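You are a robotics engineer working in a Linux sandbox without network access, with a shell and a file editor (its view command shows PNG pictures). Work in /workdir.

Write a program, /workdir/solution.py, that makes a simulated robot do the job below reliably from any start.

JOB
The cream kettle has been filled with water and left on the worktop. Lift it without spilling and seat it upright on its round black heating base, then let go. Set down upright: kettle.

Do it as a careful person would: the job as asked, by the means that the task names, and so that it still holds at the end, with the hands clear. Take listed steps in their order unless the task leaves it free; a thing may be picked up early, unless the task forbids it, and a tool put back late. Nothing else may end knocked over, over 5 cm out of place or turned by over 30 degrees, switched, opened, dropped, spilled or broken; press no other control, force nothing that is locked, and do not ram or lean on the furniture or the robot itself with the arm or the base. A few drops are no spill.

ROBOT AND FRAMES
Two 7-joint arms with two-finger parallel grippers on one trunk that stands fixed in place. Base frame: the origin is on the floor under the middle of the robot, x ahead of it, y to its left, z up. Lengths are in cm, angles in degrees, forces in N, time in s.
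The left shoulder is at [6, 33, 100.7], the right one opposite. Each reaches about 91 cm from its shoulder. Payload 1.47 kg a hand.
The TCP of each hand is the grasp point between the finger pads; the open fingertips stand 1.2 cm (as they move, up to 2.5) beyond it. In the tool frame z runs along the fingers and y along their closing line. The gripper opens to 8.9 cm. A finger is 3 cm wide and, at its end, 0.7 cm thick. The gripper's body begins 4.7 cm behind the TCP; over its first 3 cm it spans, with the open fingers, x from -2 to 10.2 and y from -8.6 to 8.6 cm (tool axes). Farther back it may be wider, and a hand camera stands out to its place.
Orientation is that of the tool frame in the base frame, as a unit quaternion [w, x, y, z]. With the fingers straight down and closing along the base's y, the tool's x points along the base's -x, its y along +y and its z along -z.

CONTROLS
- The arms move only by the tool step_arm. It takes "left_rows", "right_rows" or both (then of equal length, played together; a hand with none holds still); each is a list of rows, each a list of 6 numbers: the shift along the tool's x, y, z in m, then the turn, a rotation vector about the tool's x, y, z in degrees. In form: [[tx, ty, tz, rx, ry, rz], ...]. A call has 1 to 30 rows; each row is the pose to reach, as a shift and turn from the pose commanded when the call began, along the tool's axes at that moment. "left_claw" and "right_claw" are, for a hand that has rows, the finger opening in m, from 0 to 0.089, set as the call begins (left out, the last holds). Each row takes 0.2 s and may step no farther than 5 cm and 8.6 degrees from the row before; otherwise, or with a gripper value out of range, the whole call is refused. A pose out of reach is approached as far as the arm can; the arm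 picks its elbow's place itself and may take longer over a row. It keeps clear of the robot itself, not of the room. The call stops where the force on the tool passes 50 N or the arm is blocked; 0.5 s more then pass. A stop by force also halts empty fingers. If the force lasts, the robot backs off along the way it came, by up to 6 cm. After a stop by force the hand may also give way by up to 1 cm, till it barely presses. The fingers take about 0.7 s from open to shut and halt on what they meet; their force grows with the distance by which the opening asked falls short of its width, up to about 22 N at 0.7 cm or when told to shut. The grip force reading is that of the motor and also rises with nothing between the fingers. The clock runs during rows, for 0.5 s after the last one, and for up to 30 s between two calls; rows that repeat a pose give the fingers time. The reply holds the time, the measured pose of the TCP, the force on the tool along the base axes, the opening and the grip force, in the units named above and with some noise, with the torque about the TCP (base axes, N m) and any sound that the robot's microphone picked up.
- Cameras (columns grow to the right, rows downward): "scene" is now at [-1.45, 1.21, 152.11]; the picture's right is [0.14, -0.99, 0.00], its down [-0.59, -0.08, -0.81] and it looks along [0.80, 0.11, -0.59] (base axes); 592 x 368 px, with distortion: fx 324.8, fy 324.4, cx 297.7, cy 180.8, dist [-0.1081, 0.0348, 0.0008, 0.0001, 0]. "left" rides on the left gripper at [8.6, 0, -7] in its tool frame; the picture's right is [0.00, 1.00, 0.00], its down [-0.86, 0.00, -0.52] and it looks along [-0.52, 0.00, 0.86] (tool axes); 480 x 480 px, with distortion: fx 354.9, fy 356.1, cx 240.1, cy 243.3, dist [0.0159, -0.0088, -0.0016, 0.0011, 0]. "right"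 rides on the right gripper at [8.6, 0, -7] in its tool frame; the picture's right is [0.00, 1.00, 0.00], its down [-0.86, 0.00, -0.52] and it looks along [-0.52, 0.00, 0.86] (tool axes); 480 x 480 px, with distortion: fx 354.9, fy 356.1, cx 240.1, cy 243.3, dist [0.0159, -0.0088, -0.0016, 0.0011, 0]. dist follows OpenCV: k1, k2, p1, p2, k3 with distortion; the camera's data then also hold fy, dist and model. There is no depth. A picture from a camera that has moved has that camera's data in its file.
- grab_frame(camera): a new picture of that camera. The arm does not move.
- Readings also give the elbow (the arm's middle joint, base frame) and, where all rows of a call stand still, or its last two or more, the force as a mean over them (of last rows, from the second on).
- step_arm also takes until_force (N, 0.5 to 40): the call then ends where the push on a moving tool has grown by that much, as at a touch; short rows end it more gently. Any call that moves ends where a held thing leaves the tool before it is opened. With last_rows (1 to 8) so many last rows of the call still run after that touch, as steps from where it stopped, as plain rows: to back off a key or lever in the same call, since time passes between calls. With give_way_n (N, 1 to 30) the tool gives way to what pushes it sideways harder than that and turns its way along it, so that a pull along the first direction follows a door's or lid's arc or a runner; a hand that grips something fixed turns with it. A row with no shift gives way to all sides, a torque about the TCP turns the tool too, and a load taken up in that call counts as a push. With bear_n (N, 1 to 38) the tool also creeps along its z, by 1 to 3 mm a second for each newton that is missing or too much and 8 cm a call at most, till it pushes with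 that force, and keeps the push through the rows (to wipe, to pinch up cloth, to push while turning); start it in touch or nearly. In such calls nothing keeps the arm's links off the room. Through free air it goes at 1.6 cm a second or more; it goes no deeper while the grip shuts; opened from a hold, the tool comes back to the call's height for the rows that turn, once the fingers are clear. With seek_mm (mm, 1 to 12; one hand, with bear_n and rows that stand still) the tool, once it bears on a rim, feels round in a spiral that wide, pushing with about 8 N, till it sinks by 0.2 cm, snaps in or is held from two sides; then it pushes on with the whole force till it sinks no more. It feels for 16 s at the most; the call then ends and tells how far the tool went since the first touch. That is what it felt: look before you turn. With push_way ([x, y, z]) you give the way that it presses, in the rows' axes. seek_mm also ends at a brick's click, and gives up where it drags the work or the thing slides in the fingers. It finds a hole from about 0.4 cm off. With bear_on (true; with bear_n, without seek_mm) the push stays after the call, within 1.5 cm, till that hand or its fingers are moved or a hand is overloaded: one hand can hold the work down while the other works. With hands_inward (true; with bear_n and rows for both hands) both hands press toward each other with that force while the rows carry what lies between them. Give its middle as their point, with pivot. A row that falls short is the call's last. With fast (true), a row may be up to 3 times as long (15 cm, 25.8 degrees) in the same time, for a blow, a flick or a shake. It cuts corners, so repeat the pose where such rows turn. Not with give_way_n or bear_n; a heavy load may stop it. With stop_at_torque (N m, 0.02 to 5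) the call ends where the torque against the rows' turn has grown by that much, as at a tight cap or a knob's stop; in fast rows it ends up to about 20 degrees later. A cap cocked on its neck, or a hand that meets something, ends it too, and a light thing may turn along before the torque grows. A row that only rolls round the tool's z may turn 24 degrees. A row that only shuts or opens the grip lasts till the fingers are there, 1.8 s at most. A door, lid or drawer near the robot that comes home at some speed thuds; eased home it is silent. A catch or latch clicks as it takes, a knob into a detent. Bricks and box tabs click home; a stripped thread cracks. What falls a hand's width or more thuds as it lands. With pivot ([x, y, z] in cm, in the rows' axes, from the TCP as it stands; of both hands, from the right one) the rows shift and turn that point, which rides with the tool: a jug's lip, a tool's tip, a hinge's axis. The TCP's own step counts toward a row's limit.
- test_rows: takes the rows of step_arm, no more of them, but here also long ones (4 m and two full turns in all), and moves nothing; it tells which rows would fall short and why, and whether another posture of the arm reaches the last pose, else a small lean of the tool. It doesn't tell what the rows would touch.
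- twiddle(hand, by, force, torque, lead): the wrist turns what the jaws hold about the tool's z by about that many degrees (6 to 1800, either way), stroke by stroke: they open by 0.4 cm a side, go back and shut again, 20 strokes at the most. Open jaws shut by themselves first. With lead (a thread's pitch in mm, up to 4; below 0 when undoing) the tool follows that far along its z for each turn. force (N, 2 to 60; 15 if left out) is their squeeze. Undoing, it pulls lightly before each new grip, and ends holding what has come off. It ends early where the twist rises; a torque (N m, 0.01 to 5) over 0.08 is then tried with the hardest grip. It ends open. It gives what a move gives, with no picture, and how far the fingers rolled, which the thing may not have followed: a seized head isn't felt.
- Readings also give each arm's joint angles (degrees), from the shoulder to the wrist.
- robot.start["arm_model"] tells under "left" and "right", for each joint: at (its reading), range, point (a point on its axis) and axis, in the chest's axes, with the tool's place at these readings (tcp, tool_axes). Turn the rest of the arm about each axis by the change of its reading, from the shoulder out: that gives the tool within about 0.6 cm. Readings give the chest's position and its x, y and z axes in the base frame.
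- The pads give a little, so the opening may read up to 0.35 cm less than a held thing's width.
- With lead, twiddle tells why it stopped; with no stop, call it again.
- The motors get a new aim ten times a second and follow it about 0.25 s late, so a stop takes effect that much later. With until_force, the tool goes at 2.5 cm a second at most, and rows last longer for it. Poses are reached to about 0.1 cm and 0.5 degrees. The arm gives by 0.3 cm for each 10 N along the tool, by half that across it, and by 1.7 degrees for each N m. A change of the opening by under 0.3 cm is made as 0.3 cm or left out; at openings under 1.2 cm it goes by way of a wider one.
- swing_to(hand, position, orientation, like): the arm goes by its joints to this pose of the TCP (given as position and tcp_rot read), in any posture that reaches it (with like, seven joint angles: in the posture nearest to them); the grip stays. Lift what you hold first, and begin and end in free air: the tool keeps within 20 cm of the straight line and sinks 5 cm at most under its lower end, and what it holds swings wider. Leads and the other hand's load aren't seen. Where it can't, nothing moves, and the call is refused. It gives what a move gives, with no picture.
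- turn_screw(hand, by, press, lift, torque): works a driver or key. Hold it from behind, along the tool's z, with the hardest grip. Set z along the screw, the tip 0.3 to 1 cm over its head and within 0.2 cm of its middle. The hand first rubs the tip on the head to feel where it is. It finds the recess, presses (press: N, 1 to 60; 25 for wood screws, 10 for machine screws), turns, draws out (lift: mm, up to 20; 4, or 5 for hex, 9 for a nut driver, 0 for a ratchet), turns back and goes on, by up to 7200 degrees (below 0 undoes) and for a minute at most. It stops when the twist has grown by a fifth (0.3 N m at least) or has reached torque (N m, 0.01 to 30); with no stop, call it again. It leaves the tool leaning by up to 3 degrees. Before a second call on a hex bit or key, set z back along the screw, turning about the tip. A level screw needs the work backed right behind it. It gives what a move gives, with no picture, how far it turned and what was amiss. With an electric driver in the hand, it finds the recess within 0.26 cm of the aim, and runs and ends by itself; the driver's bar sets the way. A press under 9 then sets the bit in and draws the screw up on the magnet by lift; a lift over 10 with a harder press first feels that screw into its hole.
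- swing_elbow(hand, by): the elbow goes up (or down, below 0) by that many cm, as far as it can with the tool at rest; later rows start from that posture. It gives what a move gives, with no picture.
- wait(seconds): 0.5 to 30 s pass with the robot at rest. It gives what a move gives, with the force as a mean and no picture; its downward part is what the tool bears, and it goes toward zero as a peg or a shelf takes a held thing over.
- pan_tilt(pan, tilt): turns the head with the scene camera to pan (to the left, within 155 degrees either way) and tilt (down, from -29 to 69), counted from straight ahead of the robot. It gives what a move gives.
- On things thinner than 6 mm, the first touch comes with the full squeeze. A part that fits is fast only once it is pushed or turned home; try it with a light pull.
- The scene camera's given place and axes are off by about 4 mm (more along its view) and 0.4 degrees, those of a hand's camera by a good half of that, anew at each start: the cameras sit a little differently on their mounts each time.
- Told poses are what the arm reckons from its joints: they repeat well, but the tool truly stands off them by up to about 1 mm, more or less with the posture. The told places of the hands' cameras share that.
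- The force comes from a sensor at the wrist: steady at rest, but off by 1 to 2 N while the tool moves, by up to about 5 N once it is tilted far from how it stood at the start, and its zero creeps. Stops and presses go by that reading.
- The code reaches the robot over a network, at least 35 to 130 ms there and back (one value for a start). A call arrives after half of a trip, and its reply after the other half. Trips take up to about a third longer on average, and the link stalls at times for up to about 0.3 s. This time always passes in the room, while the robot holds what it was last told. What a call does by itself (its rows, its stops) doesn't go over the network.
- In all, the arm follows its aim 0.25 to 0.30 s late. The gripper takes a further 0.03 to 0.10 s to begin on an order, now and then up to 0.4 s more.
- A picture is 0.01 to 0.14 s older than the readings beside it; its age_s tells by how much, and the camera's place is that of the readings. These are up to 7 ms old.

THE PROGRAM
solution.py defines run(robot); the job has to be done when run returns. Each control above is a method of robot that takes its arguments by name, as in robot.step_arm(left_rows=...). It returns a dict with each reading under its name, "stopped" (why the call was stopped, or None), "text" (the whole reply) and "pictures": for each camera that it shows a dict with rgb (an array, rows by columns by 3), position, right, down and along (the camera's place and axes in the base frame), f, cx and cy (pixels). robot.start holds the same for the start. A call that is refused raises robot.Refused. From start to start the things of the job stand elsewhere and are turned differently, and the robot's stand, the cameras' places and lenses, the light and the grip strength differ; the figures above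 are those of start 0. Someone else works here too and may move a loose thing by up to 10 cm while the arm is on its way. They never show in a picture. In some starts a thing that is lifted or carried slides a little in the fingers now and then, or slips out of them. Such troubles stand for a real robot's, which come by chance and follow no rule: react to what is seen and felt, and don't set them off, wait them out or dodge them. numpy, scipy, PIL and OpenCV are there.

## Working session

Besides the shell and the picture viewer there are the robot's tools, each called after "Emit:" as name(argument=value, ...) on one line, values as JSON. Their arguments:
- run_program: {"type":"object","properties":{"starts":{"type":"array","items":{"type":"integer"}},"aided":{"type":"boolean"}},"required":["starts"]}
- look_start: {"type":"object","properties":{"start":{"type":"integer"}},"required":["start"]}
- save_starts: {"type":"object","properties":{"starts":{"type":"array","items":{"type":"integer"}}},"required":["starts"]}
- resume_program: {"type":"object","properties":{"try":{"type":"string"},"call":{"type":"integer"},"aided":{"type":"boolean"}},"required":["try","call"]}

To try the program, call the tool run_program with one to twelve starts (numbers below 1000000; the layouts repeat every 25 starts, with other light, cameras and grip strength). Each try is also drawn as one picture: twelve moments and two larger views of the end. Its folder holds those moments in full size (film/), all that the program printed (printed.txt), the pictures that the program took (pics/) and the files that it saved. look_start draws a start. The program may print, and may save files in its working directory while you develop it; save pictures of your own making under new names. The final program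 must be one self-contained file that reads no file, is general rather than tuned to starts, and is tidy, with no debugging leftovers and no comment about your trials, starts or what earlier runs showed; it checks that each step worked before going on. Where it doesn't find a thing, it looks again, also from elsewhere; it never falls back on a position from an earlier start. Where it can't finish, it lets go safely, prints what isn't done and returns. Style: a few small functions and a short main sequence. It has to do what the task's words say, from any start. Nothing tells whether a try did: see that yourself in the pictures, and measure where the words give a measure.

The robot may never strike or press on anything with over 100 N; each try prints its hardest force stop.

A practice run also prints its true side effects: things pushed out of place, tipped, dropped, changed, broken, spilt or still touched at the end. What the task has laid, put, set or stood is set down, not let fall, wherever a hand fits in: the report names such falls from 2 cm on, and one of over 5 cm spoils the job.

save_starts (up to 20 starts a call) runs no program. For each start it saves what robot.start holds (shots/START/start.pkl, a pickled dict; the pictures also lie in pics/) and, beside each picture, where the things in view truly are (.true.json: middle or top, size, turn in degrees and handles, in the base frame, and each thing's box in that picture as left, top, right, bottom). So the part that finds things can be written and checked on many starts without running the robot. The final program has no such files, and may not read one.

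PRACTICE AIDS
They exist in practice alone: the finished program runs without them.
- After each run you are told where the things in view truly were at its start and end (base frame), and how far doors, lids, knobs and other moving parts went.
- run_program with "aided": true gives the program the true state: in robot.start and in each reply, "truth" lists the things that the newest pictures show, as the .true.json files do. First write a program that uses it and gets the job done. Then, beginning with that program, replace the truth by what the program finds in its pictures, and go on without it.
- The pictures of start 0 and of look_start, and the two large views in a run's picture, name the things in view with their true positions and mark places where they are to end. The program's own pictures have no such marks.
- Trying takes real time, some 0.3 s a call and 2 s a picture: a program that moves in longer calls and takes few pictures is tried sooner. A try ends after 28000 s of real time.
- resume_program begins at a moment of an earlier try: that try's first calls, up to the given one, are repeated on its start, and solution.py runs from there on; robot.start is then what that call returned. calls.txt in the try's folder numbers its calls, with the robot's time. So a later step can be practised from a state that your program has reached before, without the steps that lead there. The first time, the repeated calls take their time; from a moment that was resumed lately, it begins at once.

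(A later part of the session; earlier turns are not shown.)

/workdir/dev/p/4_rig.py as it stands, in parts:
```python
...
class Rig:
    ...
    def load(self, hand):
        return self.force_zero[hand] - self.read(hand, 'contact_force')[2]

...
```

View /tmp/z.png

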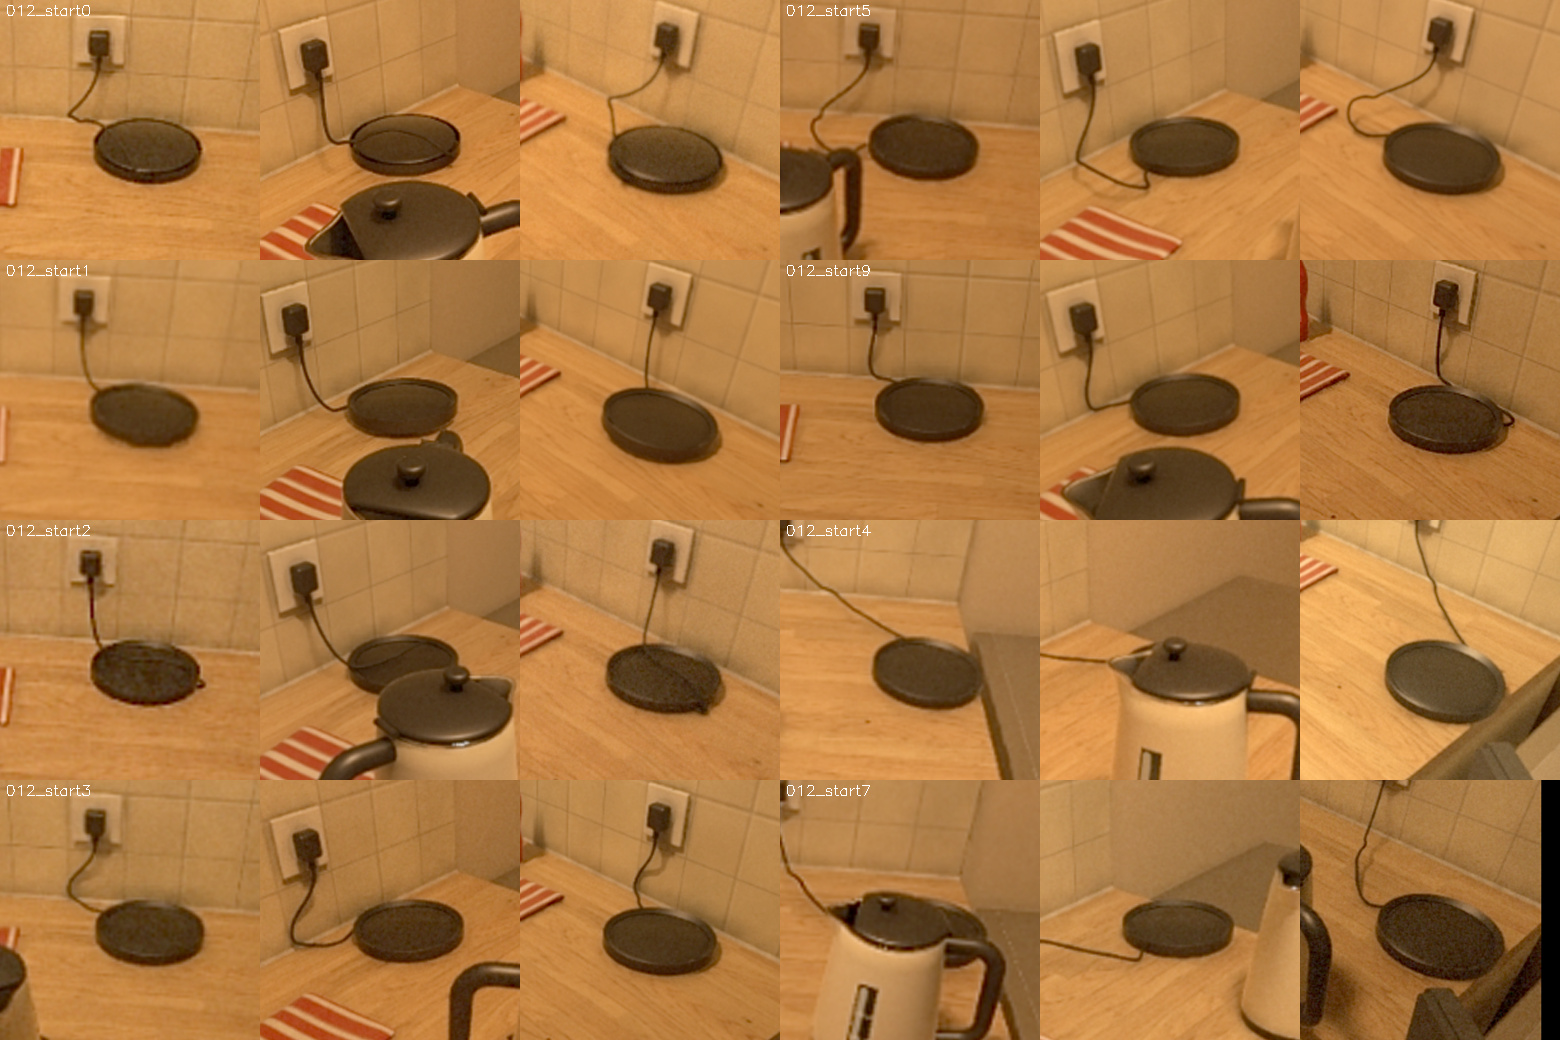

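```bash
cd /workdir; ls; ls dev dev/p runs; cat dev/p/1_geo.py dev/p/3_plan.py
```

```text
dev
pics
runs
shots
solution.py
start0
dev:
base.py
draw.py
e1.py
e2.py
e3.py
e4.py
e5.py
e6.py
e7.py
e8.py
geo.py
kin.py
p
plan.py
show.sh
sweep.py
sweep2.py
sweep3.py
sweep4.py
sweep5.py
vis.py

dev/p:
1_geo.py
3_plan.py
4_rig.py

runs:
002_start0
003_start10
004_start10
005_start10
006_start1
007_start6
008_start6
009_start12
010_start7
011_start10
011_start6
012_start0
012_start1
012_start2
012_start3
012_start4
012_start5
012_start7
012_start8
012_start9
"""Lift the filled kettle and seat it on its heating base.

One hand hooks into the handle from behind, so that the kettle hangs level, while the other hand's camera watches.
A handle that points away from the arms is first turned round from above, with the kettle left standing.

Lengths are in cm and angles in degrees. A pose is a hand's (position, rotation matrix). A place is a thing's
(x, y, z of the middle of its foot, yaw, tilt about x, tilt about y); the kettle's yaw is the way its handle points.
"""
import cv2
import numpy as np
from scipy.ndimage import map_coordinates, maximum_filter
from scipy.spatial.transform import Rotation

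UP = np.array([0., 0., 1.])
SIDE = {'left': 1, 'right': -1}
OTHER = {'left': 'right', 'right': 'left'}
WORKTOP, WORKTOP_EDGE = 91., 46.
KETTLE_HEIGHT, KETTLE_WEIGHT = 23., 14.
SEAT_HEIGHT, CARRY_HEIGHT = 1.6, 4.
LINK_RADIUS, STRAIGHT_ELBOW = 5.5, 23.


class Setback(Exception):
    """A step did not work."""


def check(condition, complaint):
    if not condition:
        raise Setback(complaint)


# Geometry

def heading(degrees):
    angle = np.radians(degrees)
    return np.stack([np.cos(angle), np.sin(angle), 0 * angle], -1)


def bearing(origin, target):
    return np.degrees(np.arctan2(target[1] - origin[1], target[0] - origin[0]))


def apart(a, b):
    return np.hypot(a[0] - b[0], a[1] - b[1])


def wrap(degrees):
    return (degrees + 180) % 360 - 180


def attitude(place):
    return Rotation.from_euler('zxy', place[..., 3:], degrees=True).as_matrix()


def tool_frame(head, pitch):
    """Fingers pointing along head and pitched down, with the camera on top."""
    cos, sin = np.cos(np.radians(pitch)), np.sin(np.radians(pitch))
    x, z = sin * heading(head) + cos * UP, cos * heading(head) - sin * UP
    return np.column_stack([x, np.cross(z, x), z])


def steps(route, stride):
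    """Poses along the route, at most stride cm and twice as many degrees apart."""
    for (start, frame), (end, end_frame) in zip(route, route[1:]):
        turn = Rotation.from_matrix(frame.T @ end_frame).as_rotvec()
        count = int(max(np.linalg.norm(end - start), np.degrees(np.linalg.norm(turn)) / 2) / stride) + 1
        for part in np.arange(1, count + 1) / count:
            yield start + part * (end - start), frame @ Rotation.from_rotvec(part * turn).as_matrix()


# Planning

class Arm:
    """The kinematics of one arm, for many postures q at a time."""

    def __init__(self, start, hand):
        model, chest = start['arm_model'][hand], np.array(start['chest position'])
        self.zero, self.limits = np.array(model['at']), np.array(model['range'])
        self.points, self.tcp = np.array(model['point']) + chest, np.array(model['tcp']) + chest
        self.axes = np.array(model['axis']) / np.linalg.norm(model['axis'], axis=1)[:, None]
        self.frame = Rotation.from_matrix(np.transpose(model['tool_axes'])).as_matrix()
        self.shoulder, self.mirror = self.points[0], self.axes[0, 2]

    def forward(self, q):
        turned, shift, points, axes = np.tile(np.eye(3), (len(q), 1, 1)), np.zeros((len(q), 3)), [], []
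        for point, axis, angle in zip(self.points, self.axes, np.radians(q - self.zero).T):
            points.append(turned @ point + shift)
            axes.append(turned @ axis)
            turned = turned @ Rotation.from_rotvec(angle[:, None] * axis).as_matrix()
            shift = points[-1] - turned @ point
        return turned @ self.tcp + shift, turned @ self.frame, np.stack(points, 1), np.stack(axes, 1)

    def solve(self, q, pose, rounds):
        """The postures nearest to q that reach the pose, and by how much they miss it."""
        for _ in range(rounds):
            tcp, frame, points, axes = self.forward(q)
            miss = np.hstack([pose[0] - tcp, 25 * Rotation.from_matrix(pose[1] @ frame.swapaxes(1, 2)).as_rotvec()])
            rates = np.concatenate([np.cross(axes, tcp[:, None] - points), 25 * axes], 2)
            step = (rates @ np.linalg.solve(rates.swapaxes(1, 2) @ rates + .5 * np.eye(6), miss[..., None]))[..., 0]
            q = np.clip(q + np.degrees(step / np.maximum(1, np.abs(step).max(1, keepdims=True) / .4)), *self.limits.T)
        return q, np.linalg.norm(miss, axis=1)

    def balls(self, q):
        """The middles of balls that fill the elbow, the forearm, the wrist and, with the last three, the hand."""
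        tcp, frame, points, axes = self.forward(q)
        elbow = [points[:, 3] + side * axes[:, 3] for side in (-4.5, 4.5)]
        forearm = [points[:, 4] - back * self.mirror * axes[:, 4] for back in (10, 18, 26)]
        wrist = [points[:, 4] + side * axes[:, 5] for side in (-4, 4)]
        hand = [tcp + frame @ spot for spot in ([0, 0, -24], [0, 0, -17], [6, 0, -9], [0, 3, -3], [0, -3, -3])]
        return np.stack(elbow + forearm + wrist + hand, 1)

    def strain(self, q):
        """The torque on the shoulder's lifting joint with the kettle in the hand, in N m; it gives in at about 50."""
        tcp, frame, points, axes = self.forward(q)
        upper_arm, forearm = self.mirror * axes[:, 2], self.mirror * axes[:, 4]
        weights = [(18.3, points[:, 1] + 12.9 * upper_arm), (16.1, points[:, 3] - .8 * upper_arm),
                   (16.9, points[:, 4] - 22.7 * forearm), (15, points[:, 4] - 2.3 * forearm),
                   (21, tcp - 16.2 * frame[..., 2]), (KETTLE_WEIGHT, tcp + 8.6 * frame[..., 2])]
        moment = sum(weight * np.cross(spot - points[:, 1], UP) for weight, spot in weights) / 100
        return np.abs(np.sum(moment * axes[:, 1], 1))


def clearance(balls, top, obstacles):
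    """How far the balls keep from the robot's other parts and from all on the worktop up to the height top."""
    room = np.hypot(np.maximum(WORKTOP_EDGE - balls[..., 0], 0), np.maximum(balls[..., 2] - top, 0))
    robot = np.linalg.norm(balls[..., None, :] - obstacles, axis=-1).min(-1) - LINK_RADIUS
    return np.minimum(room, robot).min(-1) - LINK_RADIUS


def follow(arm, q, route, top, obstacles):
    """Where the postures end along the route, and their margins on it: 1 is ample, 0 is none."""
    margin = np.ones(len(q))
    for pose in steps(route, 3):
        moved, miss = arm.solve(q, pose, 4)
        free = np.minimum(moved - arm.limits[:, 0], arm.limits[:, 1] - moved).min(1)
        clear = clearance(arm.balls(moved)[:, :-3], top, obstacles)
        bend, jump = moved[:, 3] - STRAIGHT_ELBOW, np.abs(moved - q).max(1)
        margin = np.min([margin, free / 20, clear / 5, bend / 10, 2 - jump / 20, 2 - miss / .1], 0)
        q = moved
    return q, margin


def plan(rig, hand, route, top=WORKTOP, laden=False):
    """The worth of the route for this hand, on the scale of its margins, and the best posture to begin it in."""
    arm, now, obstacles = rig.arms[hand], rig.read(hand, 'joint angles'), rig.obstacles(hand)
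    seeds = rig.chance.uniform([-140, -45, -140, 30, -170, 0, -170], [140, 45, 140, 150, 170, 130, 170], (200, 7))
    q, miss = arm.solve(np.vstack([now, seeds]), route[0], 30)
    q = q[(miss < .05) & (np.abs(q[:, 1]) < 48)]
    swing = now + np.linspace(.1, 1, 10)[:, None, None] * (q - now)
    q = q[np.all([clearance(arm.balls(posture), WORKTOP + KETTLE_HEIGHT, obstacles) > 0 for posture in swing], 0)] if len(q) else q
    if not len(q):
        return -np.inf, now
    end, worth = follow(arm, q, [route[0], *route], top, obstacles)
    worth -= np.abs(q - now).mean(1) / 1000 + laden * np.maximum(arm.strain(end) - 48, 0) / 10
    return worth.max(), q[worth.argmax()]


def hook_pose(foot, head, back=0., up=0.):
    """The hand in the handle of a kettle that stands at foot, or back and up from there."""
    return foot[:3] - (9 + back) * heading(head) + (14.6 + up) * UP, tool_frame(head, -6)


def hook_route(kettle):
    return [hook_pose(kettle, kettle[3] + 180, back, up) for back, up in ((12, 22), (10, 8), (8.5, 0), (0, 0))]


def carry_route(foot, head, goal, end_head):
    start, end = (np.array([*spot[:2], WORKTOP + CARRY_HEIGHT]) for spot in (foot, goal))
    return [hook_pose(start + part * (end - start), head + part * wrap(end_head - head)) for part in np.linspace(0, 1, 6)]


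def turn_route(kettle, angle, shoulder):
    """Down onto the handle's top bar, round the kettle's axis and up again, the fingers slanting away from the shoulder."""
    away, bars = heading(bearing(shoulder, kettle)), heading(kettle[3] + np.linspace(0, angle, int(abs(angle) / 10) + 2))
    along, grips = .5 * away - .866 * UP, []
    camera_fits_over_lid = np.all(bars @ away < -.35)
    for bar in bars:
        across = np.cross(along, -bar if camera_fits_over_lid else bar)
        across /= np.linalg.norm(across)
        grips.append((kettle[:3] + 9.8 * bar + 18.4 * UP, np.column_stack([np.cross(across, along), across, along])))
    ways = (-8 * along, -8 * along + 11 * UP - (apart(shoulder, kettle) - 52) * .6 * away)
    entry, leave = ([(position + way, frame) for way in ways] for position, frame in (grips[0], grips[-1]))
    return entry[::-1] + grips + leave


def plan_carry(rig, kettle, base):
    """The worth of the best way to take the kettle as it stands to the base, its hand, and its slant at the base."""
    options = []
    for hand, side in SIDE.items():
        for slant in (-7 * side, -12 * side, -20 * side):
            carry = carry_route(kettle, kettle[3] + 180, base, bearing(rig.arms[hand].shoulder, base) + slant)
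            options.append((plan(rig, hand, hook_route(kettle) + carry, laden=True)[0], hand, slant))
    return max(options)


def plan_turn(rig, kettle, base):
    """The hand and the angle that turn the handle to where it can be hooked, or at least towards there."""
    angles = np.arange(-180, 180, 15)
    worth = np.array([max(plan_carry(rig, kettle + [0, 0, 0, angle, 0, 0], base)[0], -1) for angle in angles])
    check(worth.max() > 0, 'no arm reaches both the kettle and the base')
    best = angles[np.argmax(2 * worth + np.roll(worth, 1) + np.roll(worth, -1) - np.abs(angles) / 300)]
    for angle in (best, best - 360 * np.sign(best), best / 2, best / 4):
        worth = {hand: plan(rig, hand, turn_route(kettle, angle, arm.shoulder), WORKTOP + 20)[0] for hand, arm in rig.arms.items()}
        hand = max(worth, key=worth.get)
        if worth[hand] > .5:
            return hand, angle
    raise Setback('no arm can turn the handle')
```

```bash
cd /workdir; cat dev/p/4_rig.py dev/e8.py
```

```text
# Moving

class Rig:
    """The robot with its newest readings."""

    def __init__(self, robot):
        self.robot, self.state, self.chance = robot, dict(robot.start), np.random.default_rng(0)
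        self.arms = {hand: Arm(robot.start, hand) for hand in SIDE}
        self.force_zero = dict.fromkeys(SIDE, 0.)

    def call(self, control, **arguments):
        try:
            self.state.update(getattr(self.robot, control)(**arguments))
        except self.robot.Refused as refusal:
            raise Setback(f'{control} was refused: {refusal}')
        return self.state

    def read(self, hand, name):
        return np.array(self.state[f'{hand}_{name}'])

    def pose(self, hand):
        return self.read(hand, 'position'), Rotation.from_quat(np.roll(self.read(hand, 'tcp_rot'), -1)).as_matrix()

    def load(self, hand):
        return self.force_zero[hand] - self.read(hand, 'contact_force')[2]

    def obstacles(self, hand):
        """Balls that fill the other arm and the trunk."""
        other = self.arms[OTHER[hand]]
        balls = other.balls(self.read(OTHER[hand], 'joint angles')[None])[0]
        return np.vstack([balls, np.linspace(other.shoulder, balls[:2].mean(0), 4), np.linspace(80 * UP, 150 * UP, 8)])

    def look(self, *cameras):
        return [self.call('grab_frame', camera=camera)['pictures'][camera] for camera in cameras]

    def grip(self, hand, opening):
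        self.call('step_arm', **{f'{hand}_rows': [[0.] * 6] * 4, f'{hand}_claw': opening / 100})
        return self.read(hand, 'finger_gap')

    def move(self, hand, route, stride=2., **options):
        """Follows the route, and tells whether the hand got to its end without a stop."""
        poses = list(steps([self.pose(hand), *route], stride))
        for first in range(0, len(poses), 30):
            position, frame = self.pose(hand)
            rows = [[*(p - position) @ frame / 100, *Rotation.from_matrix(frame.T @ f).as_rotvec(degrees=True)]
                    for p, f in poses[first:first + 30]]
            if self.call('step_arm', **{f'{hand}_rows': np.array(rows).tolist()}, **options)['stopped']:
                return False
        return True

    def shift(self, hand, by, stride=2., **options):
        position, frame = self.pose(hand)
        return self.move(hand, [(position + by, frame)], stride, **options)

    def swing(self, hand, route, top=WORKTOP, laden=False):
        """Brings the hand to the start of the route, in a posture from which it can follow it."""
        position, frame = route[0]
        for _ in range(3):
            worth, posture = plan(self, hand, route, top, laden)
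            check(worth > 0, f'the {hand} arm has no safe way')
            self.call('swing_to', hand=hand, position=position.tolist(), like=posture.tolist(),
                      orientation=np.roll(Rotation.from_matrix(frame).as_quat(), 1).tolist())
            check(not self.state['stopped'], f'the {hand} arm was stopped on its way')
            posture = self.read(hand, 'joint angles')[None]
            if follow(self.arms[hand], posture, [self.pose(hand), *route], top, self.obstacles(hand))[1][0] > .3:
                return
        raise Setback(f'the {hand} arm did not take a fit posture')


import pickle,time
def true_places(truth):
    d={x['name']:x for x in truth}; out={}
    if 'kettle' in d:
        from scipy.optimize import least_squares
        k=d['kettle']; l=d.get('kettle lid'); c=np.array(k['centre'])
        p=np.array([*(c-2.8*heading(k['yaw'])-9.8*UP),k['yaw'],0,0.])
        if l and k['tilt']>0:
            def f(v):
                q=np.array([*v[:3],k['yaw'],*v[3:]]); R=attitude(q)
                return np.r_[v[:3]+R@[2.8,0,9.8]-c,v[:3]+R@[0,0,19.9]-l['centre']]
            v=least_squares(f,[*p[:3],0,0]).x; p=np.array([*v[:3],k['yaw'],*v[3:]])
        elif l: p[:2]=(p[:2]+l['centre'][:2])/2
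        out['kettle']=p
    if 'kettle base' in d:
        b=d['kettle base']; out['base']=np.array([*b['centre'][:2],b['centre'][2]-1.1,0,0,0.]); out['btilt']=b['tilt']
    return out
LOG=[]; T={}
def snap(rig,tag,*cams):
    pics=[]
    for c in cams:
        pics.append(rig.look(c)[0]); T.update(true_places(rig.state['truth']))
    LOG.append(dict(tag=tag,cams=cams,pics=[{k:v for k,v in p.items()} for p in pics],truth=dict(T),poses={h:rig.pose(h) for h in SIDE}))
    print('  ',tag,{k:np.round(v,1).tolist() for k,v in T.items()})
    return T['kettle'].copy(),T['base'].copy()
def brief(rig,h,tag=''):
    p,R=rig.pose(h); r=rig.state
    print(f"{tag} t={r['time']} {h} p={p.round(2)} z={R[:,2].round(3)} F={r[h+'_contact_force']} T={r[h+'_ft_torque']} gap={r[h+'_finger_gap']} q={np.round(r[h+'_joint angles'])} stop={r['stopped']}".replace('stop=None','')[:260])
def watch_pose(hand): return np.array([40.,10+48*SIDE[hand],128.]),tool_frame(-51*SIDE[hand],8)
def rise(rig,hand):
    position,shoulder=rig.pose(hand)[0],rig.arms[hand].shoulder
    rig.shift(hand,np.array([*.2*(shoulder-position)[:2],130-position[2]]),3)
def survey(rig):
    astray=[h for h in SIDE if np.linalg.norm(rig.pose(h)[0]-watch_pose(h)[0])>1]
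    for h in astray: rise(rig,h)
    for h in astray: rig.swing(h,[watch_pose(h)]); brief(rig,h,'watch')
    rig.call('pan_tilt',pan=8,tilt=38)
    return snap(rig,'survey','scene','left','right')
def set_down(rig,hand):
    if rig.load(hand)>9: rig.shift(hand,-6*UP,.2,until_force=float(rig.load(hand)-4)); brief(rig,hand,'down')
    for i in range(5):
        if rig.load(hand)<3: return
        rig.shift(hand,-.05*rig.load(hand)*UP); brief(rig,hand,'ease')
def let_go(rig,hand):
    set_down(rig,hand); rig.grip(hand,6); brief(rig,hand,'open'); rig.shift(hand,-10*rig.pose(hand)[1][:,2]); brief(rig,hand,'back')
def turn_handle(rig,kettle,base):
    hand,angle=plan_turn(rig,kettle,base); print('turn',hand,angle); sh=rig.arms[hand].shoulder
    route=turn_route(kettle,angle,sh); rig.swing(hand,route,WORKTOP+20); brief(rig,hand,'entry')
    snap(rig,'turn entry',hand)
    rig.move(hand,route[1:2],**{hand+'_claw':.06})
    k,_=snap(rig,'turn sight',hand,OTHER[hand],'scene'); check(apart(k,kettle)<1.5,'moved')
    try:
        check(rig.move(hand,route[2:3],1,until_force=5),'touch'); rig.grip(hand,0); brief(rig,hand,'shut')
        rig.force_zero[hand]=rig.read(hand,'contact_force')[2]
        ok=rig.move(hand,route[3:-2],1.5); brief(rig,hand,'turned')
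    finally:
        rig.grip(hand,6); rig.shift(hand,-10*rig.pose(hand)[1][:,2])
def fetch(rig,hand,slant,kettle,base):
    arm=rig.arms[hand]; O=OTHER[hand]; az=bearing(arm.shoulder,base); end=az+slant; head=kettle[3]+180
    route=hook_route(kettle); rig.swing(hand,route+carry_route(kettle,head,base,end),laden=True); brief(rig,hand,'entry')
    snap(rig,'entry',hand); rig.move(hand,route[1:2],**{hand+'_claw':.06})
    k,_=snap(rig,'sight',hand,O,'scene'); check(apart(k,kettle)<1.5,'moved')
    rig.move(hand,route[2:3]); k,_=snap(rig,'prehook',hand,O); check(apart(k,kettle)<1.5,'moved')
    rig.force_zero[hand]=rig.read(hand,'contact_force')[2]
    try:
        ok=rig.move(hand,route[3:],1,until_force=3); brief(rig,hand,'in'); check(ok,'touch')
        gap=rig.grip(hand,0); brief(rig,hand,'shut'); check(.6<gap<2,'gap')
        near=base[:3]-4*heading(az); carry=carry_route(kettle,head,near,end)
        rig.move(hand,carry[:1],.7); brief(rig,hand,'lifted'); snap(rig,'lifted',O,hand)
        for p in carry[1:]:
            ok=rig.move(hand,[p]); brief(rig,hand,'carry'); check(ok and rig.load(hand)>8,'lost')
        print('strain',arm.strain(rig.read(hand,'joint angles')[None]))
        back=bearing(base,rig.arms[O].shoulder)-25*SIDE[O]
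        rig.move(O,[(base[:3]*[1,1,0]+38*heading(back)+118*UP,tool_frame(back+180,5))],4); brief(rig,O,'observer')
        k,b=snap(rig,'near',O,'scene',hand); check(apart(b,base)<3,'base moved')
        rig.shift(hand,(b-k)[:3]*[1,1,0]-.8*UP,1); brief(rig,hand,'over'); print('strain',arm.strain(rig.read(hand,'joint angles')[None]))
        set_down(rig,hand); snap(rig,'down',O)
    finally: let_go(rig,hand)
    rise(rig,hand); brief(rig,hand,'risen'); k,b=snap(rig,'final',O,hand,'scene'); print('offset',(k-b).round(2))
def run(robot):
    rig=Rig(robot)
    for attempt in range(6):
        try:
            kettle,base=survey(rig)
            worth,hand,slant=plan_carry(rig,kettle,base); print('plan',worth,hand,slant)
            if worth<.4: turn_handle(rig,kettle,base); continue
            fetch(rig,hand,slant,kettle,base); break
        except Setback as e: print('SETBACK',e)
    pickle.dump(LOG,open('log.pkl','wb'))
```

```bash
cd /workdir; cat dev/vis.py dev/draw.py dev/geo.py
```

```text
import cv2
import numpy as np
from scipy.ndimage import map_coordinates, maximum_filter
from scipy.spatial.transform import Rotation as Rot

UP = np.array([0., 0., 1.])
WORKTOP = 91.0

def heading(degrees):
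    angle = np.radians(degrees)
    return np.stack([np.cos(angle), np.sin(angle), 0 * angle], -1)

def rotation(place):
    return Rot.from_euler('zxy', np.asarray(place)[..., 3:], degrees=True).as_matrix()

def ring(radius, height, half, dark_inside=True, span=180):
    angles = np.arange(-span + 3., span, 6)
    tangents = heading(angles + (90 if dark_inside else -90))
    return [[*(radius * heading(a) + height * UP), *t, 0, half] for a, t in zip(angles, tangents)]

def tube(corners, radius):
    line = np.array([[r, 0, h] for r, h in corners])
    return [[*(a + f * (b - a)), *(way * (b - a)), radius, 0] for a, b in zip(line, line[1:])
            for f in np.arange(.4, np.linalg.norm(b - a), .8) / np.linalg.norm(b - a) for way in (1, -1)]

BODY = np.array(ring(7.75, 1.2, 1, False) + ring(6.05, 19.3, -1, span=132) + ring(6.05, 20.0, 1, span=132))
HANDLE = np.array(tube([(6.8, 17.85), (9.5, 18.1), (11.1, 17.4), (11.95, 15.8), (12.5, 7), (12, 5.3), (10.5, 4.4), (8.4, 3.9)], 1.16))
KETTLE = np.vstack([BODY, HANDLE])
BASE = np.array(ring(8.95, 2.3, 1) + ring(8.95, 0.1, -1))

def project(picture, points):
    x, y, depth = np.moveaxis((points - picture['position']) @ np.transpose([picture['right'], picture['down'], picture['along']]), -1, 0)
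    x, y = np.clip(np.array([x, y]) / np.maximum(depth, 1e-3), -1.6, 1.6)
    k1, k2, p1, p2, k3 = picture['dist']
    r2 = x * x + y * y
    gain = 1 + r2 * (k1 + r2 * (k2 + r2 * k3))
    return np.stack([picture['cx'] + picture['f'] * (x * gain + 2 * p1 * x * y + p2 * (r2 + 2 * x * x)),
                     picture['cy'] + picture['fy'] * (y * gain + 2 * p2 * x * y + p1 * (r2 + 2 * y * y))], -1)

def behind_kettle(points, eye, kettle):
    ray, foot = eye - points, np.asarray(kettle)[..., None, :3]
    nearest = np.sum((foot - points)[..., :2] * ray[..., :2], -1) / np.sum(ray[..., :2] ** 2, -1)
    lid = (foot[..., 2] + 20.5 - points[..., 2]) / ray[..., 2]
    spot = points + np.clip(np.minimum(nearest, lid), 0, 1)[..., None] * ray - foot
    return (np.hypot(spot[..., 0], spot[..., 1]) < 8.1 - .08 * spot[..., 2]) & (spot[..., 2] > -.5)

def outline(model, places, picture, kettle=None):
    R = np.swapaxes(rotation(places), -1, -2)
    points, eye = model[:, :3] @ R + places[..., None, :3], picture['position']
    normals = np.cross(model[:, 3:6] @ R, eye - points)
    normals /= np.linalg.norm(normals, axis=-1, keepdims=True)
    points = points + model[:, 6:7] * normals
    seen = normals[..., 2] * model[:, 7] >= 0
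    if kettle is None:
        seen &= (model[:, 6] == 0) | ~behind_kettle(points, eye, places)
    else:
        seen &= ~behind_kettle(points, eye, kettle)
    pixels = project(picture, points)
    seen &= np.all((pixels > 4) & (pixels < np.array(picture['rgb'].shape[1::-1]) - 5), -1)
    return points, normals, seen

def brightness(picture):
    return cv2.GaussianBlur(picture['rgb'].astype(np.float32) @ np.float32([.6, .3, .1]), (0, 0), .7) + 6

def sample(image, pixels):
    return map_coordinates(image, [pixels[..., 1], pixels[..., 0]], order=1, mode='nearest')

def contrast(model, places, picture, kettle=None):
    points, normals, seen = outline(model, places, picture, kettle)
    image = np.log(brightness(picture))
    step = sample(image, project(picture, points + 1.3 * normals)) - sample(cv2.erode(image, np.ones((3, 3))), project(picture, points - .6 * normals))
    return np.sum(np.clip(step, -.3, 1.) * seen, -1) / np.maximum(seen.sum(-1), len(model) / 4)

def search(model, pictures, height=WORKTOP, kettle=None):
    x, y = np.meshgrid(np.arange(48., 104), np.arange(-36., 60))
    places = np.zeros((x.size, 6))
    places[:, :3] = np.c_[x.ravel(), y.ravel(), np.full(x.size, height)]
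    score = sum(maximum_filter(m, 3) + m for m in (contrast(model[::2], places, p, kettle).reshape(x.shape) for p in pictures))
    return places[score.argmax()], score

def edges(model, place, picture, kettle, reach):
    points, normals, seen = outline(model, place, picture, kettle)
    offsets = np.linspace(-1, 1, 41) * (reach + .5)
    profile = sample(brightness(picture), project(picture, points[:, None] + offsets[:, None] * normals[:, None]))
    rise = np.maximum(np.diff(profile), 0)
    peak = np.argmax(rise / np.sqrt(profile[:, 1:]) * np.exp(-.5 * (offsets[1:] / (reach + .3)) ** 2), 1)
    middle = (offsets[1:] + offsets[:-1]) / 2
    pixel = np.linalg.norm(place[:3] - picture['position']) / picture['f']
    window = np.abs(middle - middle[peak][:, None]) < 2.5 * pixel
    weight = window * rise ** 2 + 1e-9
    found = points + (weight @ middle / weight.sum(1))[:, None] * normals
    dark, light = (sample(brightness(picture), project(picture, found + s * 2.5 * pixel * normals)) for s in (-1, 1))
    return found, normals, seen, light > 1.35 * dark

def fit(model, place, pictures, spread, kettle=None):
    prior, place = np.array(place, float), np.array(place, float)
    for reach in (1.6, 1.2, .8, .5, .3, .3):
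        rows, misses, hits, total = [np.diag(1 / np.array(spread))], [(prior - place) / spread], 0, 0
        for picture in pictures:
            found, normals, seen, sharp = edges(model, place, picture, kettle, reach + (.5 if len(pictures) > 1 else 0))
            moved = outline(model, place + np.vstack([np.zeros(6), .01 * np.eye(6)]), picture)[0]
            miss = np.sum((found - moved[0]) * normals, 1)
            scale = np.linalg.norm(place[:3] - picture['position']) / 200
            weight = (seen & sharp) / scale / np.sqrt(1 + (miss / (reach / 2 + (.3 if len(pictures) > 1 else 0))) ** 4)
            rows.append(100 * np.sum((moved[1:] - moved[0]) * normals, 2).T * weight[:, None])
            misses.append(miss * weight)
            hits, total = hits + np.sum(seen & sharp & (np.abs(miss) < 1.5 * scale + (.3 if len(pictures) > 1 else 0))), total + seen.sum()
        place += np.linalg.lstsq(np.vstack(rows), np.concatenate(misses), rcond=None)[0]
    return place, hits / max(total, 30)
def draw(pic, items, S=2, crop=None):
    im=(255*(pic['rgb']/255.)**.7).astype(np.uint8); im=cv2.resize(im,None,fx=S,fy=S,interpolation=cv2.INTER_CUBIC); allp=[]
    for model,place,kettle in items:
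        place=np.array(place,float)
        P,N,seen=outline(model,place,pic,kettle); F,_,_,sharp=edges(model,place,pic,kettle,.3)
        for p,f,s,h in zip(project(pic,P),project(pic,F),seen,sharp):
            if s:
                allp.append(p); cv2.circle(im,tuple(np.round((p+.5)*S-.5).astype(int)),1,(0,255,0) if h else (255,0,255),-1)
                if h: cv2.circle(im,tuple(np.round((f+.5)*S-.5).astype(int)),0,(0,255,255),-1)
    if crop and allp:
        a=np.array(allp)*S; c=(a.min(0)+a.max(0))/2; w=(a.max(0)-a.min(0)).max()*.62
        M=np.array([[crop/2/w,0,crop/2-c[0]*crop/2/w],[0,crop/2/w,crop/2-c[1]*crop/2/w]]); im=cv2.warpAffine(im,M,(crop,crop),flags=cv2.INTER_LINEAR)
    elif crop: im=cv2.resize(im,(crop,crop))
    return im
def sheet(ims,n,name='/tmp/z.png'):
    h=max(i.shape[0] for i in ims); w=max(i.shape[1] for i in ims); W=np.zeros((h*((len(ims)+n-1)//n),w*n,3),np.uint8)
    for k,i in enumerate(ims): W[(k//n)*h:(k//n)*h+i.shape[0],(k%n)*w:(k%n)*w+i.shape[1]]=i
    cv2.imwrite(name,W[...,::-1])
import numpy as np, cv2, json
from PIL import Image
def load(f):
    c=json.load(open(f.replace('.png','.json')))
    c={k:(np.array(v) if isinstance(v,list) else v) for k,v in c.items()}
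    c['rgb']=np.array(Image.open(f).convert('RGB')); return c
def proj(c,P):
    P=np.asarray(P,float); sh=P.shape[:-1]
    d=(P.reshape(-1,3)-c['position'])@np.array([c['right'],c['down'],c['along']]).T
    x,y=d[:,0]/d[:,2],d[:,1]/d[:,2]; k1,k2,p1,p2,k3=c['dist']; r2=x*x+y*y
    g=1+k1*r2+k2*r2**2+k3*r2**3
    u=x*g+2*p1*x*y+p2*(r2+2*x*x); v=y*g+p1*(r2+2*y*y)+2*p2*x*y
    return np.stack([c['f']*u+c['cx'],c['fy']*v+c['cy']],-1).reshape(*sh,2)
```

```bash
cd /workdir; ls runs/012_start2 runs/012_start2/pics runs/012_start2/film; cat runs/012_start2/printed.txt | cut -c1-230; ls shots; python -c "
import json;print(json.dumps(json.load(open('shots/2/pics/000_scene.true.json')))[:3000])"
```

```text
runs/012_start2:
calls.txt
film
film.png
log.pkl
pics
printed.txt
solution.py

runs/012_start2/film:
00_0s.png
01_13s.png
02_25s.png
03_33s.png
04_47s.png
05_54s.png
06_54s.png
07_66s.png
08_79s.png
09_89s.png
10_95s.png
11_95s.png

runs/012_start2/pics:
000_left.json
000_left.png
000_right.json
000_right.png
000_scene.json
000_scene.png
007_scene.json
007_scene.png
008_left.json
008_left.png
009_right.json
009_right.png
012_left.json
012_left.png
014_left.json
014_left.png
015_right.json
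015_right.png
016_scene.json
016_scene.png
028_scene.json
028_scene.png
029_left.json
029_left.png
030_right.json
030_right.png
032_left.json
032_left.png
035_left.json
035_left.png
036_right.json
036_right.png
037_scene.json
037_scene.png
039_left.json
039_left.png
040_right.json
040_right.png
045_right.json
045_right.png
046_left.json
046_left.png
055_right.json
055_right.png
056_scene.json
056_scene.png
057_left.json
057_left.png
063_right.json
063_right.png
069_right.json
069_right.png
070_left.json
070_left.png
071_scene.json
071_scene.png
watch t=8.9 left p=[ 39.97  58.01 128.03] z=[ 0.623 -0.769 -0.139] F=[1.2, 2.2, 1.7] T=[0.16, 0.13, -0.4] gap=8.87 q=[ -48.    2.  -25.   95.   77.  122. -104.] 
watch t=11.6 right p=[ 39.99 -38.03 127.97] z=[ 0.626  0.767 -0.14 ] F=[-1.4, 1.6, 0.6] T=[-0.1, 0.03, -0.29] gap=8.87 q=[-48. -34.  -5. 129.  78. 102. -97.] 
   survey {'kettle': [65.0, 28.9, 91.0, 78.0, 0.0, 0.0], 'base': [98.2, -0.4, 91.0, 0.0, 0.0, 0.0], 'btilt': 0}
plan -inf right 20
turn left 45
entry t=25.1 left p=[ 58.76  39.08 127.27] z=[ 0.5   -0.032 -0.865] F=[-0.3, 0.8, 0.0] T=[-0.12, -0.02, -0.08] gap=8.87 q=[-45.  -7.  32.  84.  12.  73.  66.] 
   turn entry {'kettle': [65.0, 28.9, 91.0, 78.0, 0.0, 0.0], 'base': [98.2, -0.4, 91.0, 0.0, 0.0, 0.0], 'btilt': 0}
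   turn sight {'kettle': [65.0, 28.9, 91.0, 78.0, 0.0, 0.0], 'base': [98.2, -0.4, 91.0, 0.0, 0.0, 0.0], 'btilt': 0}
shut t=33.1 left p=[ 66.99  38.44 109.51] z=[ 0.489 -0.034 -0.872] F=[-1.0, -2.2, 1.9] T=[-0.12, 0.43, 0.07] gap=2.72 q=[-39.   6.  34. 102.   2.  45.  72.] 
turned t=36.7 left p=[ 59.73  37.33 109.23] z=[ 0.509 -0.026 -0.86 ] F=[1.6, 1.4, 2.9] T=[0.2, -0.01, -0.17] gap=2.6 q=[-45. -13.  36. 119.  19.  43. 100.] 
watch t=47.1 left p=[ 40.05  58.   127.99] z=[ 0.624 -0.769 -0.138] F=[1.1, 2.2, 1.6] T=[0.17, 0.13, -0.38] gap=5.97 q=[ -77.    2.    5.   95.   76.  120. -103.] 
   survey {'kettle': [63.9, 28.5, 91.0, 114.0, 0.0, 0.0], 'base': [98.2, -0.4, 91.0, 0.0, 0.0, 0.0], 'btilt': 0}
plan 0.6650301413678731 left -12
entry t=51.3 left p=[ 55.41  47.7  127.6 ] z=[ 0.406 -0.908  0.103] F=[1.6, 2.2, 1.4] T=[0.26, 0.02, -0.41] gap=5.97 q=[  -8.   19.  -47.   91.  102.  124. -102.] 
   entry {'kettle': [63.9, 28.5, 91.0, 114.0, 0.0, 0.0], 'base': [98.2, -0.4, 91.0, 0.0, 0.0, 0.0], 'btilt': 0}
   sight {'kettle': [63.9, 28.5, 91.0, 114.0, 0.0, 0.0], 'base': [98.2, -0.4, 91.0, 0.0, 0.0, 0.0], 'btilt': 0}
   prehook {'kettle': [63.9, 28.5, 91.0, 114.0, 0.0, 0.0], 'base': [98.2, -0.4, 91.0, 0.0, 0.0, 0.0], 'btilt': 0}
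in t=59.9 left p=[ 60.2   36.72 105.6 ] z=[ 0.4   -0.911  0.104] F=[1.9, 1.8, 1.3] T=[0.24, 0.01, -0.42] gap=5.97 q=[   2.   27.  -41.  112.  100.  114. -132.] 
shut t=61.7 left p=[ 60.26  36.59 105.59] z=[ 0.399 -0.911  0.105] F=[3.0, 0.0, 1.5] T=[0.28, 0.02, -0.41] gap=1.37 q=[   2.   27.  -41.  112.  100.  114. -132.] 
lifted t=64.4 left p=[ 60.23  36.89 109.58] z=[ 0.41  -0.907  0.097] F=[1.6, 2.3, -12.0] T=[1.16, 0.44, -0.4] gap=1.23 q=[   3.   22.  -41.  111.   99.  111. -127.] 
   lifted {'kettle': [63.8, 29.3, 94.6, 115.0, 1.5, 0.7], 'base': [98.2, -0.4, 91.0, 0.0, 0.0, 0.0], 'btilt': 0}
carry t=66.3 left p=[ 65.4   30.65 109.57] z=[ 0.512 -0.853  0.104] F=[1.6, 2.4, -12.0] T=[1.17, 0.56, -0.43] gap=1.23 q=[  13.   20.  -39.  114.  108.   96. -127.] 
carry t=68.8 left p=[ 70.61  24.66 109.69] z=[ 0.604 -0.789  0.111] F=[1.6, 2.3, -12.6] T=[1.01, 0.68, -0.47] gap=1.23 q=[  19.   20.  -34.  111.  119.   82. -129.] 
carry t=71.2 left p=[ 75.91  18.4  109.66] z=[ 0.697 -0.71   0.101] F=[1.3, 2.4, -12.6] T=[0.91, 0.77, -0.46] gap=1.27 q=[  25.   25.  -29.  103.  130.   66. -132.] 
carry t=73.7 left p=[ 81.29  11.98 109.64] z=[ 0.776 -0.622  0.101] F=[1.6, 2.6, -12.9] T=[0.79, 0.81, -0.5] gap=1.27 q=[  31.   34.  -28.   89.  143.   52. -134.] 
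carry t=75.3 left p=[ 86.83   5.81 109.47] z=[ 0.844 -0.525  0.106] F=[1.2, 3.0, -12.4] T=[0.68, 0.9, -0.52] gap=1.27 q=[  32.   49.  -26.   64.  154.   35. -136.] 
strain [47.39773493]
observer t=78.6 right p=[ 71.04 -27.05 118.23] z=[ 0.708  0.701 -0.089] F=[-1.5, 1.5, 0.7] T=[-0.09, 0.05, -0.29] gap=8.87 q=[ -33.    7.   26.  105.   98.   51. -115.] 
   near {'kettle': [93.8, 1.4, 94.5, 148.0, 1.2, 1.3], 'base': [100.0, -1.9, 91.0, 0.0, 0.0, 0.0], 'btilt': 0}
over t=80.8 left p=[ 91.18   3.6  108.51] z=[ 0.846 -0.522  0.111] F=[0.8, 4.0, -9.0] T=[0.56, 0.65, -0.34] gap=1.27 q=[  26.   74.  -33.   23.  150.   20. -117.] 
strain [52.3534378]
down t=84.0 left p=[ 90.99   3.37 107.91] z=[ 0.841 -0.521  0.146] F=[0.9, 3.6, -6.4] T=[0.37, 0.41, -0.45] gap=1.27 q=[  24.   69.  -20.   30.  151.   24. -132.] stop=stopped in row 13 (left hand): the force on the tool changed b
ease t=84.8 left p=[ 90.99   3.36 107.92] z=[ 0.841 -0.521  0.144] F=[2.1, 2.7, -2.3] T=[0.21, 0.17, -0.45] gap=1.27 q=[  24.   69.  -20.   30.  150.   24. -132.] 
ease t=85.7 left p=[ 90.95   3.35 107.87] z=[ 0.839 -0.524  0.146] F=[2.3, 3.1, 3.0] T=[0.2, 0.16, -0.48] gap=1.27 q=[  24.   69.  -20.   30.  151.   24. -132.] 
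   down {'kettle': [98.7, -1.2, 93.3, 149.0, -0.3, -1.2], 'base': [100.0, -2.1, 91.1, 0.0, 0.0, 0.0], 'btilt': 0}
open t=89.3 left p=[ 90.96   3.47 106.86] z=[ 0.837 -0.521  0.17 ] F=[1.0, 2.5, 0.8] T=[0.14, 0.03, -0.47] gap=6.04 q=[  24.   68.  -18.   34.  154.   27. -137.] 
back t=91.8 left p=[ 82.7   8.8 105. ] z=[ 0.835 -0.524  0.168] F=[1.0, 2.7, 0.9] T=[0.16, 0.05, -0.48] gap=6.04 q=[  26.   40.  -16.   86.  158.   50. -152.] 
risen t=94.6 left p=[ 67.31  13.5  130.05] z=[ 0.835 -0.524  0.168] F=[1.1, 2.7, 0.8] T=[0.16, 0.03, -0.5] gap=6.04 q=[  31.   -3.  -15.  104.  140.   26. -142.] 
   final {'kettle': [99.2, -1.3, 93.1, 149.0, -0.2, -3.4], 'base': [100.0, -2.1, 91.0, 0.0, 0.0, 0.0], 'btilt': 0}
offset [ -0.83   0.82   2.15 149.    -0.22  -3.35]
......................................................................................................................................................................................................................................
0
1
10
11
12
13
14
15
16
17
18
19
2
3
4
5
6
7
8
9
{"time_s": 0.0, "things": [{"name": "kettle", "centre": [65.6, 31.7, 100.8], "size": [21.9, 15.6, 19.6], "yaw": 78.0, "tilt": 0, "foot_top_z": [91.0, 110.6], "handles": [[67.6, 40.8, 102.3]], "box": [177, 194, 242, 260]}, {"name": "kettle base", "centre": [98.2, -0.4, 92.1], "size": [17.9, 17.9, 2.3], "yaw": 162.0, "tilt": 0, "foot_top_z": [91.0, 93.3], "box": [280, 183, 306, 206]}, {"name": "kettle lid", "centre": [65.0, 28.9, 110.9], "handles": [[64.7, 27.3, 113.2]], "moves": "turns", "axis": [-0.98, 0.2, 0.0], "pivot": [66.3, 34.6, 110.9], "now": -0.0, "shut_open": [0.0, 82.0], "box": [190, 189, 228, 209]}]}
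```

```bash
cd /workdir; python -c "
from PIL import Image
import numpy as np
fs=['runs/012_start2/pics/%s.png'%n for n in ['046_left','055_right','057_left','063_right','069_right','070_left']]
W=Image.new('RGB',(480*3,960))
for i,f in enumerate(fs):
    a=np.array(Image.open(f).convert('RGB'))/255.
    W.paste(Image.fromarray((255*a**.6).astype('uint8')),(480*(i%3),480*(i//3)))
W.save('/tmp/z.png')"
```

```text
(no output)
```

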